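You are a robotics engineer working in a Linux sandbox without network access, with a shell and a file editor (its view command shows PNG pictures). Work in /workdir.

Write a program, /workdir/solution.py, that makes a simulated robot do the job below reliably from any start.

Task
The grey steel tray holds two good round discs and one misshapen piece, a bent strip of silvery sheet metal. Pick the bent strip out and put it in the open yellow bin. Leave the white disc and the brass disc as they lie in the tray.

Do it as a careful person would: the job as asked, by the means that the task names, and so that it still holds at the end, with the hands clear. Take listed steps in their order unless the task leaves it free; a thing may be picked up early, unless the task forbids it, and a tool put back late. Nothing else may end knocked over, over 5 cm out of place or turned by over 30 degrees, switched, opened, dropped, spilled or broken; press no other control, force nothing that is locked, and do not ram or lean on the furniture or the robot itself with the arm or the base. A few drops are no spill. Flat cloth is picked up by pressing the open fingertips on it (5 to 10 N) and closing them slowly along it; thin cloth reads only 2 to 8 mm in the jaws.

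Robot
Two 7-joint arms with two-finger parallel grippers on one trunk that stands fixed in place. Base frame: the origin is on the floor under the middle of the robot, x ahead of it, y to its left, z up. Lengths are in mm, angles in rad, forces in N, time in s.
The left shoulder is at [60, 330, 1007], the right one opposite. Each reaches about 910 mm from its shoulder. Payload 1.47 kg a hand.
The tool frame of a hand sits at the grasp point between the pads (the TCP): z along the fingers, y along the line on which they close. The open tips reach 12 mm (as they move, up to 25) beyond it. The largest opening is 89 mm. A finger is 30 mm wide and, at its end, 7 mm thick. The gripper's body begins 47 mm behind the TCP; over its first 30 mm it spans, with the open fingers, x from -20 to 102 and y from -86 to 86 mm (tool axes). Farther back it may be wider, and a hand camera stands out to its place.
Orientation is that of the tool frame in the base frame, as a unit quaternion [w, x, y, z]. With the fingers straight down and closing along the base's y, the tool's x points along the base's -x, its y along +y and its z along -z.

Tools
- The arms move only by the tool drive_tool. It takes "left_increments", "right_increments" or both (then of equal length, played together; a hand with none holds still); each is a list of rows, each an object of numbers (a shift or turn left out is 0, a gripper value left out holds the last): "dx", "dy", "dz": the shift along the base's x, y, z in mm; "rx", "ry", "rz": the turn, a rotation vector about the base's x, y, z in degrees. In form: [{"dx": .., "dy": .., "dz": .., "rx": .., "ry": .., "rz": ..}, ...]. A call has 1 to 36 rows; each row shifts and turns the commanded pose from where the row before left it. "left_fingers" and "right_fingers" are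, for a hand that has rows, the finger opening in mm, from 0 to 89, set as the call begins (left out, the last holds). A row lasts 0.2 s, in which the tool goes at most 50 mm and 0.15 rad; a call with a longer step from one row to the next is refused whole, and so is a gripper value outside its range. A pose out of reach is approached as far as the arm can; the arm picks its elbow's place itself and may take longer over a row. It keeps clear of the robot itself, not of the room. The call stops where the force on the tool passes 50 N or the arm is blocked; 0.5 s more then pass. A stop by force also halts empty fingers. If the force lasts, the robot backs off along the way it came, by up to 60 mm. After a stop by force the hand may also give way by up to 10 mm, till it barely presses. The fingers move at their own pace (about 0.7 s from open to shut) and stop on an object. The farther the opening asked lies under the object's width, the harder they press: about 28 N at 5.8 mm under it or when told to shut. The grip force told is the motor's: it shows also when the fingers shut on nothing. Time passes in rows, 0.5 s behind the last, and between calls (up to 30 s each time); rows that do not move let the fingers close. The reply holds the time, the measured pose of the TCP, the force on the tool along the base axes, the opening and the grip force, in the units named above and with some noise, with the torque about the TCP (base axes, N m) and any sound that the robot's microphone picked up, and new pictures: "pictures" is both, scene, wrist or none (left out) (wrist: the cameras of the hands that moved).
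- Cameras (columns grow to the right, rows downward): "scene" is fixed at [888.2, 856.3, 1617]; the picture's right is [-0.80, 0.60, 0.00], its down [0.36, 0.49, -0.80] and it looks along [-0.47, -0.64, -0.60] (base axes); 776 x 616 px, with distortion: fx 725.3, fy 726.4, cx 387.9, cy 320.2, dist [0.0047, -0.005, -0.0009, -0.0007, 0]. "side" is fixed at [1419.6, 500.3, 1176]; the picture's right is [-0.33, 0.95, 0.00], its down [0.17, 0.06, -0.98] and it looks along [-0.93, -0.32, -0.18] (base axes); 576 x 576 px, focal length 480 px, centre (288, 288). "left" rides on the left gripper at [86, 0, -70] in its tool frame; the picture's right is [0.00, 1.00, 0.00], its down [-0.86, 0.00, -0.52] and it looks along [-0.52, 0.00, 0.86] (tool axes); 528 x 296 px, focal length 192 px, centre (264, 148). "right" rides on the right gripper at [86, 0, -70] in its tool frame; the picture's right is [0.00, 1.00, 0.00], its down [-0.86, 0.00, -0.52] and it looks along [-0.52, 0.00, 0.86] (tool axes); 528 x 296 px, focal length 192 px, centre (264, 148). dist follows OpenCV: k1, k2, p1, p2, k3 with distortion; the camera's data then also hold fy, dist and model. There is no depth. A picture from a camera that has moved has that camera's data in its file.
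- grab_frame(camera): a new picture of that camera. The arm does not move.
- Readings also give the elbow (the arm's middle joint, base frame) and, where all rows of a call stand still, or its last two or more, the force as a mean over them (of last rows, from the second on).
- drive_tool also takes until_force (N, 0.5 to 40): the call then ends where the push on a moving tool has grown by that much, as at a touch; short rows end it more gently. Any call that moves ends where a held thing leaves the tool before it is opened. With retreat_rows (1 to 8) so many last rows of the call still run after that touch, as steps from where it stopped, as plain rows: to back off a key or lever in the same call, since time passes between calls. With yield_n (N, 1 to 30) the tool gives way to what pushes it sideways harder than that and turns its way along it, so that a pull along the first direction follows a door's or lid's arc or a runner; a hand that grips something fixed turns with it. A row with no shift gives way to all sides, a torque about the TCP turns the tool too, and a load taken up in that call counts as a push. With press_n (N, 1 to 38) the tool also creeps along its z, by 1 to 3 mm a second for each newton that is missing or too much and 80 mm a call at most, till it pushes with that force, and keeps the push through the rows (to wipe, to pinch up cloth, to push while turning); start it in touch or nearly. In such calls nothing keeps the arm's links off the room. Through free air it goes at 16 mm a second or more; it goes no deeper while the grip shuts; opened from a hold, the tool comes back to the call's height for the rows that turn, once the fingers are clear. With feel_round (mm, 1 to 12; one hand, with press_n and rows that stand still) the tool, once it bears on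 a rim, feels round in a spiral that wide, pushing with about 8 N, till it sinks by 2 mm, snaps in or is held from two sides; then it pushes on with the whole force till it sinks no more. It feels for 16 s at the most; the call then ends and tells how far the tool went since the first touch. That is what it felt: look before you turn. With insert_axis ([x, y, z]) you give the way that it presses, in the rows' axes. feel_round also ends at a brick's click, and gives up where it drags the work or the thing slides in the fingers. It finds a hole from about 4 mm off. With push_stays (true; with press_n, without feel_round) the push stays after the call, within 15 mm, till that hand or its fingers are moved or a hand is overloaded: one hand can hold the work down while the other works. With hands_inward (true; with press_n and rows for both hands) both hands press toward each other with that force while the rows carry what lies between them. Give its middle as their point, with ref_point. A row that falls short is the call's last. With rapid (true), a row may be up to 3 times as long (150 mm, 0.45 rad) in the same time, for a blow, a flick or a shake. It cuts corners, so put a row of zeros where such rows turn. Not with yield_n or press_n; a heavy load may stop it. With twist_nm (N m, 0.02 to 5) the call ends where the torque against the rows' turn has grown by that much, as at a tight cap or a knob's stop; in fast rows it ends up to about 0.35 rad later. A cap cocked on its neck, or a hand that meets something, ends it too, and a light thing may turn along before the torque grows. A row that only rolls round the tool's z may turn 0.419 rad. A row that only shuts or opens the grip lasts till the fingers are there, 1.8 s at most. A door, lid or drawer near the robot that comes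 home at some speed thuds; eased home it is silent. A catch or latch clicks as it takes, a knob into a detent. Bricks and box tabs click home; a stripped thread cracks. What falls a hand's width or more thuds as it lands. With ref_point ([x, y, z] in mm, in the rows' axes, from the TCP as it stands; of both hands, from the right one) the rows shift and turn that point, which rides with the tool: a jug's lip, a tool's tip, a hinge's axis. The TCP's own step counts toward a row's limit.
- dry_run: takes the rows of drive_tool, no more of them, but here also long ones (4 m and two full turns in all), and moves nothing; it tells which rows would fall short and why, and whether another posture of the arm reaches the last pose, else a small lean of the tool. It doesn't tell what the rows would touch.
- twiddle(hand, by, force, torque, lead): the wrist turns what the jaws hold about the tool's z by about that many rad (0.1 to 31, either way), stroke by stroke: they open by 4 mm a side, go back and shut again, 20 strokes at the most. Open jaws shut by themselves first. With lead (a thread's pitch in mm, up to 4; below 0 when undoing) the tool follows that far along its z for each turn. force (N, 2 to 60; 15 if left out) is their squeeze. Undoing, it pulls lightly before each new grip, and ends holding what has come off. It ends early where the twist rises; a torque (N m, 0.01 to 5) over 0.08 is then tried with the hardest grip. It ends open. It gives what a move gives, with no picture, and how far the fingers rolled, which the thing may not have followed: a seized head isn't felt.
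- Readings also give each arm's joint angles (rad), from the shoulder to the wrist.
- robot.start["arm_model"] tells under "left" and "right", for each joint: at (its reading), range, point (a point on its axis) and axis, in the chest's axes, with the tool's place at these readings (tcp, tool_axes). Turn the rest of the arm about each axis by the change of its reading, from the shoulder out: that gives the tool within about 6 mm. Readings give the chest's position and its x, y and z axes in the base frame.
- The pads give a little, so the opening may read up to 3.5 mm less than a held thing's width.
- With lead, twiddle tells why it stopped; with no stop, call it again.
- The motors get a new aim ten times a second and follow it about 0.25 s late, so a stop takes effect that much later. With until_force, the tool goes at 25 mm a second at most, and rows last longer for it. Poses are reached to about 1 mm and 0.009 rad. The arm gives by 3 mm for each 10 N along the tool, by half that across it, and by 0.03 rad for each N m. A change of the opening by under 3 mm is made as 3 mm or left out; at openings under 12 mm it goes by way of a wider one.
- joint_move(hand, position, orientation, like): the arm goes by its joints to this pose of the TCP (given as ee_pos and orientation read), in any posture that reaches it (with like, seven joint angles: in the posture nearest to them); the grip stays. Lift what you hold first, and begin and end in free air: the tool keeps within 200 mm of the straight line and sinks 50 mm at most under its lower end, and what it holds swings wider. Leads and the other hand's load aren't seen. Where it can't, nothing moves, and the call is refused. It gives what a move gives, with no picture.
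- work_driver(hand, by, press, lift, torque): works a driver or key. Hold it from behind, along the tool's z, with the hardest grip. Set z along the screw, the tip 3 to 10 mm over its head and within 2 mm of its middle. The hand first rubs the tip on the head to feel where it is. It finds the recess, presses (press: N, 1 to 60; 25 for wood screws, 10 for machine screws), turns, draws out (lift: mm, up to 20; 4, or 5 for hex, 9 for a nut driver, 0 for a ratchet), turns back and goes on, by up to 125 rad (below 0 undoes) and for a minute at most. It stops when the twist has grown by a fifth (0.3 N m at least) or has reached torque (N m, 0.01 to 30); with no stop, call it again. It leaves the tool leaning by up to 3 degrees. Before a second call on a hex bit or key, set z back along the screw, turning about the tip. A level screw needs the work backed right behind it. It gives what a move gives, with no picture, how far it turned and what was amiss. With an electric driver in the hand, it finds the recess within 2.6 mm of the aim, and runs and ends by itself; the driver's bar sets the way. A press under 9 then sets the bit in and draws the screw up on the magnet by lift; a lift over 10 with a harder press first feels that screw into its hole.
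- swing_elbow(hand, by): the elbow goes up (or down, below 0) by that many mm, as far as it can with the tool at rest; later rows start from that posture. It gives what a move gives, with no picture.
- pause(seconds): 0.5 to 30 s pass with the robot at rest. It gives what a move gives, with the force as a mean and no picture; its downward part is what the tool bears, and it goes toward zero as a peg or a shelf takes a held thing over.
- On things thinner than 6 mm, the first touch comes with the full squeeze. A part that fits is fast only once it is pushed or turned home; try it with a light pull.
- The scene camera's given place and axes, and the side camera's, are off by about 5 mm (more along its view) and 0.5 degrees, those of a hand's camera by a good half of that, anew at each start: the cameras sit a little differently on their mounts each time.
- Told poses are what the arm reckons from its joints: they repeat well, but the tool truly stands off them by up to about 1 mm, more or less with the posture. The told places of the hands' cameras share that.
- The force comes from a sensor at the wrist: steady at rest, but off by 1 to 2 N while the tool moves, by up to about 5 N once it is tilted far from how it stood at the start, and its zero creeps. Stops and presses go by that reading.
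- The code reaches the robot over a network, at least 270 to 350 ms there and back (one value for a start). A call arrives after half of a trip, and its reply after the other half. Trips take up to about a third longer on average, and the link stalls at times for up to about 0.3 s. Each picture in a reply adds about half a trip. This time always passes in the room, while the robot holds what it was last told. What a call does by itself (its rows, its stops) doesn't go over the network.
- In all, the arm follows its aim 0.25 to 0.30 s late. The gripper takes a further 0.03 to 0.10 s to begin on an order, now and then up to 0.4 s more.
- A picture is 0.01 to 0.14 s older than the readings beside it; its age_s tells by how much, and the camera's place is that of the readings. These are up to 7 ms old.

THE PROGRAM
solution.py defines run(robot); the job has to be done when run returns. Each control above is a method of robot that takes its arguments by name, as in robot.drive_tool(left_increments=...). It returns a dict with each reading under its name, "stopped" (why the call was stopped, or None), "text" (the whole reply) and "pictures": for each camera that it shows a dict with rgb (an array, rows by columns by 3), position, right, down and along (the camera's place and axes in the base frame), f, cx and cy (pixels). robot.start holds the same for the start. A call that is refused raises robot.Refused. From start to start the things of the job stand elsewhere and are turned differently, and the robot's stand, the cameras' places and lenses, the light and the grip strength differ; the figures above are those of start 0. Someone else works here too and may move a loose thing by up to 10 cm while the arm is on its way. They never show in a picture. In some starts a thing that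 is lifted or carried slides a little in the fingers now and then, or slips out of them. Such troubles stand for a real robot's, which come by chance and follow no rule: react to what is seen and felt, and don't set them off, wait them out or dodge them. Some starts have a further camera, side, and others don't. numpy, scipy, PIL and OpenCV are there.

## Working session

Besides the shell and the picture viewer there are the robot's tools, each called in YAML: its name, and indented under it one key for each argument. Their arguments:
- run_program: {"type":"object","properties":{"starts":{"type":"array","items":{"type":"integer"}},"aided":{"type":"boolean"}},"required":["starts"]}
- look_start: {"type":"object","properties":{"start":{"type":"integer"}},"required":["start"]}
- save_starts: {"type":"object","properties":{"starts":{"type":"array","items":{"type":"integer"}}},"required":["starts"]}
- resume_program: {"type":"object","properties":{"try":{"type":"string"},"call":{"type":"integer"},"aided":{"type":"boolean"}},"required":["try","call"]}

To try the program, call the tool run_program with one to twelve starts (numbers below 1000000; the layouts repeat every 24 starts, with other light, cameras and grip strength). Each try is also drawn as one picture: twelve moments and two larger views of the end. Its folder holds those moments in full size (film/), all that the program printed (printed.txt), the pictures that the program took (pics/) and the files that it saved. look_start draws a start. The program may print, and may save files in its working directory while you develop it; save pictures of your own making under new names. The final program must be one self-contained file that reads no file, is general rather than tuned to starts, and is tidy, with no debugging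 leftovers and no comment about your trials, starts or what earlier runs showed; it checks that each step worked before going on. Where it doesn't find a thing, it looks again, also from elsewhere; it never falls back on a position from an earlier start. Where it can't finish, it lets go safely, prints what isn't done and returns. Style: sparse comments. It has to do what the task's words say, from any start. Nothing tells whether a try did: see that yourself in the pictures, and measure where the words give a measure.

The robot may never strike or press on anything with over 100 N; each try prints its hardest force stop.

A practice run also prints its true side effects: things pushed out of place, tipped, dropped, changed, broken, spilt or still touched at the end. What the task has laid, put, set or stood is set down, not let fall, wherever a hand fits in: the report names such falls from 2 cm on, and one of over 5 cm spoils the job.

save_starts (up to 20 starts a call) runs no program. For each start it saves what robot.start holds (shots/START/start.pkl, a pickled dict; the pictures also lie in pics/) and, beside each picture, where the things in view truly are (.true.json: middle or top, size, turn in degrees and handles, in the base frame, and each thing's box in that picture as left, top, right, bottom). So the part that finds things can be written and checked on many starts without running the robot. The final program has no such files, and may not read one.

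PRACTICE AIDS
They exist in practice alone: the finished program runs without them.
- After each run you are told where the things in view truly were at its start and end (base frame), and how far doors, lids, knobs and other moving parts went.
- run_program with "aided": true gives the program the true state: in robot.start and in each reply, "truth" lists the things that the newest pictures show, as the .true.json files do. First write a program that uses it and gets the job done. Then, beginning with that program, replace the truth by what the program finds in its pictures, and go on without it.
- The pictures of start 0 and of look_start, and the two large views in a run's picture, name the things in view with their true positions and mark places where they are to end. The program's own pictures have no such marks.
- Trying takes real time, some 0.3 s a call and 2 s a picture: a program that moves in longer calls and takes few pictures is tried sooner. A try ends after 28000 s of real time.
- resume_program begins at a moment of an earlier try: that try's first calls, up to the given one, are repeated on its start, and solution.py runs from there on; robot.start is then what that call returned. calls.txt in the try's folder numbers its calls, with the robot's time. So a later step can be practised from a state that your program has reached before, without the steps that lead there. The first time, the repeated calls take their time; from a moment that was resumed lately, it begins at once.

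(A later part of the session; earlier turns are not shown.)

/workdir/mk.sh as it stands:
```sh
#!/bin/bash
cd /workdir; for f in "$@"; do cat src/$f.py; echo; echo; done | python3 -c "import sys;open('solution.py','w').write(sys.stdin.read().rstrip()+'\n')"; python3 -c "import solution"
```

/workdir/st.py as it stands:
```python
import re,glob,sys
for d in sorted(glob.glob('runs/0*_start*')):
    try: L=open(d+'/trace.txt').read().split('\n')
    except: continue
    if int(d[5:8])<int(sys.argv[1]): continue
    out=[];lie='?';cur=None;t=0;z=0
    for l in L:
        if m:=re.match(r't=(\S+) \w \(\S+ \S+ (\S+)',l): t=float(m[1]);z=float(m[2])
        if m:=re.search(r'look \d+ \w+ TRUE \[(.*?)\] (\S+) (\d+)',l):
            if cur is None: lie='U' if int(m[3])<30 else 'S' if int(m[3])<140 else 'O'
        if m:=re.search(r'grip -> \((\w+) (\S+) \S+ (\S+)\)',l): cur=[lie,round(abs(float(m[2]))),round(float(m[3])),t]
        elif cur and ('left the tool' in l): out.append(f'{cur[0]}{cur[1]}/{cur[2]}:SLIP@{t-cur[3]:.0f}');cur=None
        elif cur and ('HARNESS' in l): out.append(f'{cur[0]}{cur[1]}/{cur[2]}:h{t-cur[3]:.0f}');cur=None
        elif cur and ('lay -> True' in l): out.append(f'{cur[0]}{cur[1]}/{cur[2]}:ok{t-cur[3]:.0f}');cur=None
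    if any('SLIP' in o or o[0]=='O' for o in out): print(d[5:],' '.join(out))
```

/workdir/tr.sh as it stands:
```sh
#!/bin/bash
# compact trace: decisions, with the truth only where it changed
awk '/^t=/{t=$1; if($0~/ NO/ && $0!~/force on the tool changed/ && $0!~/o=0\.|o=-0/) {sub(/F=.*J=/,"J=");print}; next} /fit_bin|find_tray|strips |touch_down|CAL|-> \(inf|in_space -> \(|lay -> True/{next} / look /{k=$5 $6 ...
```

run_program:
  starts: [145,147,148,150,151,152]
  aided: true

```text
start 145: the program ran to its end; ended at 391 s after 207 calls; force stops 0; side effects: scrap was dropped, not set down; bent strip was let fall 15 cm into its place; picture: runs/026_start145/film.png
truly, at the start (base frame, mm): bent strip middle [650.0, 180.0, 871.0], turned -90.0 degrees; parts bin top [607.0, -84.0, 864.0], turned -18.0 degrees; nylon disc middle [650.0, 250.0, 879.0], turned -90.0 degrees; brass disc middle [650.0, 110.0, 879.0], turned -90.0 degrees; parts bin middle [607.0, -84.0, 922.0], turned -18.0 degrees
truly, at the end (base frame, mm): bent strip middle [598.0, -89.0, 871.0], turned 59.0 degrees; parts bin top [607.0, -84.0, 864.0], turned -18.0 degrees; nylon disc middle [650.0, 250.0, 879.0], turned -90.0 degrees; brass disc middle [650.0, 110.0, 879.0], turned -90.0 degrees
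truly, parts that move: front bush slides from 0 (shut) to 16 (open) mm: 0 at the start, 0 to 0 on the way, 0 at the end; nylon pip slides from 0 (shut) to 5 (open) mm: -0 at the start, -0 to -0 on the way, -0 at the end; middle bench drawer slides from 0 (shut) to 360 (open) mm: 0 at the start, 0 to 0 on the way, 0 at the end; rear bush slides from 0 (shut) to 16 (open) mm: 0 at the start, 0 to 0 on the way, 0 at the end; press ram slides from 0 (shut) to 60 (open) mm: 0 at the start, 0 to 0 on the way, 0 at the end; aluminium pip slides from 0 (shut) to 5 (open) mm: -0 at the start, -0 to -0 on the way, -0 at the end; brass pip slides from 0 (shut) to 5 (open) mm: 0 at the start, 0 to 0 on the way, 0 at the end
The bent strip lies in the yellow bin.

start 147: the program ran to its end; ended at 189 s after 100 calls; force stops 0; side effects: scrap was dropped, not set down; bent strip was let fall 11 cm into its place; picture: runs/026_start147/film.png
truly, at the start (base frame, mm): bent strip middle [650.0, 130.0, 871.0], turned -90.0 degrees; parts bin top [598.0, -156.0, 864.0], turned -179.0 degrees; nylon disc middle [650.0, 200.0, 879.0], turned -90.0 degrees; brass disc middle [650.0, 60.0, 879.0], turned -90.0 degrees; parts bin middle [598.0, -156.0, 922.0], turned -179.0 degrees; aluminium pip middle [795.0, -260.0, 904.0], slid to -0.0 (shut 0.0, open 5.0); arbor tray middle [650.0, 130.0, 880.0], turned -90.0 degrees; nylon pip middle [810.0, -180.0, 904.0], slid to -0.0 (shut 0.0, open 5.0); aluminium blank middle [795.0, -260.0, 882.0], turned -90.0 degrees; brass pip middle [790.0, -350.0, 904.0], slid to 0.0 (shut 0.0, open 5.0); nylon blank middle [810.0, -180.0, 882.0], turned -90.0 degrees; brass blank middle [790.0, -350.0, 882.0], turned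 -90.0 degrees
truly, at the end (base frame, mm): bent strip middle [557.0, -120.0, 871.0], turned -3.0 degrees; parts bin top [598.0, -156.0, 864.0], turned -179.0 degrees; nylon disc middle [650.0, 200.0, 879.0], turned -90.0 degrees; brass disc middle [650.0, 60.0, 879.0], turned -90.0 degrees
truly, parts that move: aluminium pip slides from 0 (shut) to 5 (open) mm: -0 at the start, -0 to -0 on the way, -0 at the end; nylon pip slides from 0 (shut) to 5 (open) mm: -0 at the start, -0 to -0 on the way, -0 at the end; brass pip slides from 0 (shut) to 5 (open) mm: 0 at the start, 0 to 0 on the way, 0 at the end; front bush slides from 0 (shut) to 16 (open) mm: 0 at the start, 0 to 0 on the way, 0 at the end; middle bench drawer slides from 0 (shut) to 360 (open) mm: 0 at the start, 0 to 0 on the way, 0 at the end; rear bush slides from 0 (shut) to 16 (open) mm: 0 at the start, 0 to 0 on the way, 0 at the end; bright burr slides from 0 (shut) to 3 (open) mm: -0 at the start, -0 to -0 on the way, -0 at the end; dull burr slides from 0 (shut) to 3 (open) mm: 0 at the start, 0 to 0 on the way, 0 at the end
The bent strip lies in the yellow bin.

start 148: the program ran to its end; ended at 296 s after 157 calls; force stops 0; side effects: none; picture: runs/026_start148/film.png
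truly, at the start (base frame, mm): bent strip middle [700.0, 130.0, 871.0], turned -90.0 degrees; parts bin top [612.0, -204.0, 864.0], turned 5.0 degrees; nylon disc middle [700.0, 200.0, 879.0], turned -90.0 degrees; brass disc middle [700.0, 60.0, 879.0], turned -90.0 degrees; parts bin middle [612.0, -204.0, 922.0], turned 5.0 degrees; steel flat middle [860.0, 620.0, 866.0], turned -90.0 degrees
truly, at the end (base frame, mm): bent strip middle [620.0, -220.0, 871.0], turned 21.0 degrees; parts bin top [612.0, -204.0, 864.0], turned 5.0 degrees; nylon disc middle [700.0, 200.0, 879.0], turned -90.0 degrees; brass disc middle [700.0, 60.0, 879.0], turned -90.0 degrees
truly, parts that move: front bush slides from 0 (shut) to 16 (open) mm: 0 at the start, 0 to 0 on the way, 0 at the end; nylon pip slides from 0 (shut) to 5 (open) mm: -0 at the start, -0 to -0 on the way, -0 at the end; middle bench drawer slides from 0 (shut) to 360 (open) mm: 0 at the start, 0 to 0 on the way, 0 at the end; rear bush slides from 0 (shut) to 16 (open) mm: 0 at the start, 0 to 0 on the way, 0 at the end; press ram slides from 0 (shut) to 60 (open) mm: 0 at the start, 0 to 0 on the way, 0 at the end; press lever turns from 0 (shut) to 150 (open) degrees: 0 at the start, 0 to 0 on the way, 0 at the end; bright burr slides from 0 (shut) to 3 (open) mm: -0 at the start, -0 to -0 on the way, -0 at the end; aluminium pip slides from 0 (shut) to 5 (open) mm: -0 at the start, -0 to -0 on the way, -0 at the end
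The bent strip lies in the yellow bin.

start 150: the program ran to its end; ended at 248 s after 146 calls; force stops 0; side effects: none; picture: runs/026_start150/film.png
truly, at the start (base frame, mm): bent strip middle [700.0, 130.0, 871.0], turned -90.0 degrees; parts bin top [702.0, -371.0, 864.0], turned -164.0 degrees; nylon disc middle [700.0, 200.0, 879.0], turned -90.0 degrees; brass disc middle [700.0, 60.0, 879.0], turned -90.0 degrees
truly, at the end (base frame, mm): bent strip middle [708.0, -374.0, 871.0], turned 30.0 degrees; parts bin top [702.0, -371.0, 864.0], turned -164.0 degrees; nylon disc middle [700.0, 200.0, 879.0], turned -90.0 degrees; brass disc middle [700.0, 60.0, 879.0], turned -90.0 degrees; parts bin middle [702.0, -371.0, 923.0], turned -164.0 degrees
truly, parts that move: front bush slides from 0 (shut) to 16 (open) mm: 0 at the start, 0 to 0 on the way, 0 at the end; rear bush slides from 0 (shut) to 16 (open) mm: 0 at the start, 0 to 0 on the way, 0 at the end; press ram slides from 0 (shut) to 60 (open) mm: 0 at the start, 0 to 0 on the way, 0 at the end; nylon pip slides from 0 (shut) to 5 (open) mm: -0 at the start, -0 to -0 on the way, -0 at the end; middle bench drawer slides from 0 (shut) to 360 (open) mm: 0 at the start, 0 to 0 on the way, 0 at the end; aluminium pip slides from 0 (shut) to 5 (open) mm: -0 at the start, -0 to -0 on the way, -0 at the end; brass pip slides from 0 (shut) to 5 (open) mm: 0 at the start, 0 to 0 on the way, 0 at the end; press lever turns from 0 (shut) to 150 (open) degrees: 0 at the start, 0 to 0 on the way, 0 at the end
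The bent strip lies in the yellow bin.

start 151: the program ran to its end; ended at 345 s after 179 calls; force stops 0; side effects: scrap was dropped, not set down; bent strip was let fall 9 cm into its place; picture: runs/026_start151/film.png
truly, at the start (base frame, mm): bent strip middle [650.0, 180.0, 871.0], turned -90.0 degrees; parts bin top [619.0, -155.0, 864.0], turned -85.0 degrees; nylon disc middle [650.0, 250.0, 879.0], turned -90.0 degrees; brass disc middle [650.0, 110.0, 879.0], turned -90.0 degrees; parts bin middle [619.0, -155.0, 922.0], turned -85.0 degrees
truly, at the end (base frame, mm): bent strip middle [595.0, -153.0, 871.0], turned 111.0 degrees; parts bin top [619.0, -155.0, 864.0], turned -85.0 degrees; nylon disc middle [650.0, 250.0, 879.0], turned -90.0 degrees; brass disc middle [650.0, 110.0, 879.0], turned -90.0 degrees
truly, parts that move: front bush slides from 0 (shut) to 16 (open) mm: 0 at the start, 0 to 0 on the way, 0 at the end; nylon pip slides from 0 (shut) to 5 (open) mm: -0 at the start, -0 to -0 on the way, -0 at the end; middle bench drawer slides from 0 (shut) to 360 (open) mm: 0 at the start, 0 to 0 on the way, 0 at the end; rear bush slides from 0 (shut) to 16 (open) mm: 0 at the start, 0 to 0 on the way, 0 at the end; press ram slides from 0 (shut) to 60 (open) mm: 0 at the start, 0 to 0 on the way, 0 at the end; press lever turns from 0 (shut) to 150 (open) degrees: 0 at the start, 0 to 0 on the way, 0 at the end; aluminium pip slides from 0 (shut) to 5 (open) mm: -0 at the start, -0 to -0 on the way, -0 at the end; brass pip slides from 0 (shut) to 5 (open) mm: 0 at the start, 0 to 0 on the way, 0 at the end
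The bent strip lies in the yellow bin.

start 152: the program ran to its end; ended at 330 s after 175 calls; force stops 0; side effects: none; picture: runs/026_start152/film.png
truly, at the start (base frame, mm): bent strip middle [700.0, 130.0, 871.0], turned -90.0 degrees; parts bin top [663.0, -166.0, 864.0], turned -164.0 degrees; nylon disc middle [700.0, 200.0, 879.0], turned -90.0 degrees; brass disc middle [700.0, 60.0, 879.0], turned -90.0 degrees; parts bin middle [663.0, -166.0, 922.0], turned -164.0 degrees
truly, at the end (base frame, mm): bent strip middle [644.0, -141.0, 871.0], turned -4.0 degrees; parts bin top [663.0, -166.0, 864.0], turned -164.0 degrees; nylon disc middle [700.0, 200.0, 879.0], turned -90.0 degrees; brass disc middle [700.0, 60.0, 879.0], turned -90.0 degrees
truly, parts that move: front bush slides from 0 (shut) to 16 (open) mm: 0 at the start, 0 to 0 on the way, 0 at the end; nylon pip slides from 0 (shut) to 5 (open) mm: -0 at the start, -0 to -0 on the way, -0 at the end; middle bench drawer slides from 0 (shut) to 360 (open) mm: 0 at the start, 0 to 0 on the way, 0 at the end; rear bush slides from 0 (shut) to 16 (open) mm: 0 at the start, 0 to 0 on the way, 0 at the end; press ram slides from 0 (shut) to 60 (open) mm: 0 at the start, 0 to 0 on the way, 0 at the end; bright burr slides from 0 (shut) to 3 (open) mm: -0 at the start, -0 to -0 on the way, -0 at the end; press lever turns from 0 (shut) to 150 (open) degrees: 0 at the start, 0 to 0 on the way, 0 at the end; aluminium pip slides from 0 (shut) to 5 (open) mm: -0 at the start, -0 to -0 on the way, -0 at the end
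The bent strip lies in the yellow bin.
```

```bash
cd /workdir; python ev.py 026; python st.py 25; ./tr.sh runs/026_start145 120 | sed -n '/HARNESS/,$p' | tail -22; sed -n '/grip ->/,$p' runs/026_start145/trace.txt | tail -42 | grep "^t=" | sed -E 's/J=\([^)]*\)//' | cut -c1-140 | head -22
```

```text
145 U lost U g slip HO U^22/-0.3z890 g slip HO O nudge O nudge O g slip HO S top U
147 U lost U g HO drop U
148 U g HO drop O nudge O g HO lay U
150 U g HO DRY REF REF drop O g HO lay U
151 U g HO drop O nudge O g slip HO O g HO lay U
152 U g HO slip drop O nudge O g HO slip NOLAY S top U
025_start168 U0/-10:SLIP@2 U0/-20:h7 U28/-28:ok22
025_start169 U0/0:h7 O28/-15:ok62
025_start171 U0/0:SLIP@2 U0/0:SLIP@2 U0/0:h10 O15/-17:ok59
026_start145 U28/0:SLIP@2 U0/17:SLIP@33 O15/-5:SLIP@3
026_start148 U0/-20:h42 O15/5:ok59
026_start150 U0/-25:h43 O38/-15:ok66
026_start151 U0/0:h45 O15/-14:SLIP@2 O15/-5:ok62
026_start152 U0/-10:SLIP@42 O15/5:SLIP@55
t=326.8 r (598.6 -127.8 875.3 273.5 0.1 0.4) F=[0.0, -0.1, 0.5] o=16.9 gf=28   
t=329.4 r (598.1 -127.9 1035.2 273.6 0.1 0.4) F=[-0.1, 0.0, -0.4] o=0.0 gf=23  NO stopped in row 9 (right hand): the held thing left the too
t=333.3 r (611.2 -120.1 1066.9 180.0 -0.1 0.0) F=[-0.5, -0.3, 0.0] o=0.0 gf=23   
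t=335.0 r (611.1 -120.1 1066.8 180.1 -0.1 0.0) F=[-0.5, -0.3, 0.0] o=24.8 gf=0   
t=336.8 r (611.0 -119.9 1055.8 200.9 0.0 0.1) F=[-0.3, -0.1, -0.1] o=88.9 gf=0   
t=340.6 r (589.2 -101.8 1035.8 227.5 0.3 0.0) F=[0.1, -0.1, -0.2] o=88.9 gf=0   
t=347.6 r (589.5 -101.2 1036.2 48.3 -0.2 -0.1) F=[-0.3, -0.2, -0.5] o=88.9 gf=0   
t=354.4 r (630.8 -124.4 1037.0 155.0 -15.0 -0.2) F=[-0.3, -0.2, 0.4] o=0.0 gf=21   
t=359.4 r (631.2 -125.0 945.2 154.2 -15.0 -0.1) F=[-0.9, -0.2, 0.5] o=0.0 gf=20   
t=362.7 r (631.2 -124.5 897.8 154.7 -15.1 -0.1) F=[-0.7, 0.1, 0.2] o=0.0 gf=21   
t=365.5 r (632.0 -124.2 891.7 154.7 -15.1 -0.1) F=[-0.5, 0.1, 1.1] o=0.0 gf=20  NO stopped in row 8 (right hand): the force on the tool chan
t=368.4 r (639.7 -117.3 886.2 154.8 -15.1 0.5) F=[-0.3, 0.0, 0.0] o=0.0 gf=21   
t=370.9 r (639.7 -117.3 1035.5 154.8 -15.1 0.5) F=[-0.6, -0.3, 0.0] o=0.0 gf=21   
t=373.7 r (589.0 -101.0 1056.5 203.4 0.2 -0.4) F=[0.4, 0.1, 0.3] o=88.9 gf=0   
t=377.4 r (596.6 -97.2 1036.4 228.2 -0.0 0.3) F=[-0.1, -0.2, -0.1] o=88.9 gf=0   
t=384.7 r (596.4 -97.1 1036.2 48.2 0.1 -0.0) F=[0.0, -0.1, -0.1] o=88.9 gf=0   
t=387.6 r (596.5 -97.0 1105.5 48.3 0.1 -0.0) F=[0.0, 0.2, -0.4] o=88.9 gf=0   
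t=390.5 r (339.4 -500.2 1116.9 -1.3 -0.0 0.0) F=[-0.1, 0.0, 0.2] o=88.9 gf=0  swing 
```

```bash
cd /workdir; for s in 145 151; do echo == $s; grep -B4 -A2 -E "left the tool|HARNESS" runs/026_start$s/trace.txt | sed -E 's/J=\([^)]*\)//; s/stopped in row ([0-9]+) \((left|right) hand\)/r\1/' | cut -c1-135; done
```

```text
== 145
  touch_down -> -6.8
t=107.0 l (674.5 206.0 874.6 153.3 -0.0 0.0) F=[-0.2, 0.0, -0.2] o=35.6 gf=0   
t=108.9 l (674.6 206.0 874.7 153.3 -0.0 0.0) F=[-0.2, 0.0, -0.1] o=15.1 gf=28   
  grip -> (left 28.0 3.8 0.0)
t=111.2 l (674.5 206.1 1004.0 153.3 -0.0 0.0) F=[-0.2, 0.2, -0.5] o=0.0 gf=23  NO r8: the held thing left the tool; the commanded p
  hand_over -> (left 28.0 3.8 0.0)
t=113.1 l (674.5 206.1 1004.0 153.3 -0.0 0.0) F=[-0.6, 0.0, -0.2] o=24.8 gf=0   
--
t=175.7 r (699.8 65.4 1069.3 267.4 -87.2 -84.8) F=[1.3, -1.2, 0.6] o=14.4 gf=28   
t=177.4 l (651.7 73.7 1066.7 54.9 -108.0 89.6) F=[1.1, -0.1, 0.5] o=35.6 gf=0   
t=178.8 l (672.0 140.4 1066.4 67.4 -95.5 89.7) F=[1.1, 0.1, 0.7] o=35.6 gf=0   
t=182.4 l (611.8 240.7 1066.9 180.8 0.1 0.1) F=[-0.3, 0.0, -0.2] o=35.6 gf=0   
t=184.9 r (638.0 -66.9 1067.4 181.8 -2.2 -26.2) F=[0.1, -0.5, 0.0] o=0.0 gf=23  NO r9: the held thing left the tool; the commanded 
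t=186.2 l (611.6 240.4 1105.7 180.8 0.2 0.2) F=[-0.1, 0.1, -0.2] o=35.6 gf=0   
t=188.2 l (338.6 500.4 1117.1 221.2 -0.1 0.0) F=[-0.6, -0.3, 0.3] o=35.6 gf=0  swing 
--
  touch_down -> -7.3
t=325.1 r (598.4 -127.8 875.0 273.5 0.1 0.4) F=[-0.5, -0.4, 0.0] o=24.8 gf=0   
t=326.8 r (598.6 -127.8 875.3 273.5 0.1 0.4) F=[0.0, -0.1, 0.5] o=16.9 gf=28   
  grip -> (right -15.0 -5.5 -4.9)
t=329.4 r (598.1 -127.9 1035.2 273.6 0.1 0.4) F=[-0.1, 0.0, -0.4] o=0.0 gf=23  NO r9: the held thing left the tool; the commanded 
t=333.3 r (611.2 -120.1 1066.9 180.0 -0.1 0.0) F=[-0.5, -0.3, 0.0] o=0.0 gf=23   
  hand_over -> (right -15.0 -5.5 -4.9)
== 151
t=111.3 l (338.8 500.3 1116.5 220.6 -0.0 0.3) F=[-0.4, 0.4, 0.1] o=36.0 gf=0  swing 
  hand_over -> (right 48.0 -4.5 0.0)
t=116.0 r (602.1 -194.1 1028.0 50.7 -0.1 0.0) F=[0.1, 0.2, -0.2] o=14.4 gf=26   
t=118.8 r (602.9 -193.5 987.5 50.8 -0.2 -0.1) F=[-0.1, 0.1, 0.1] o=14.4 gf=26   
HARNESS drop 46 6 [130]
t=120.4 r (602.9 -193.5 987.5 50.8 -0.2 -0.1) F=[-0.1, 0.1, 0.3] o=24.8 gf=0   
t=121.9 r (602.5 -193.2 1027.9 50.8 -0.2 -0.1) F=[-0.4, 0.2, 0.1] o=24.8 gf=0   
--
  touch_down -> 0.8
t=209.2 r (618.2 -149.0 877.0 342.6 -10.1 -0.0) F=[0.0, -0.1, 0.0] o=29.5 gf=0   
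t=211.1 r (618.2 -149.0 877.1 342.6 -9.5 0.2) F=[-0.1, -0.3, -0.1] o=16.4 gf=26   
  grip -> (right -15.0 -5.6 -14.5)
t=212.6 r (618.2 -149.5 943.6 342.6 -9.8 0.1) F=[0.0, -0.3, -0.2] o=0.0 gf=21  NO r4: the held thing left the tool; the commanded 
  hand_over -> (right -15.0 -5.6 -14.5)
t=214.5 r (617.9 -148.9 1027.5 342.7 -9.8 0.1) F=[0.2, 0.1, 0.0] o=0.0 gf=21   
```

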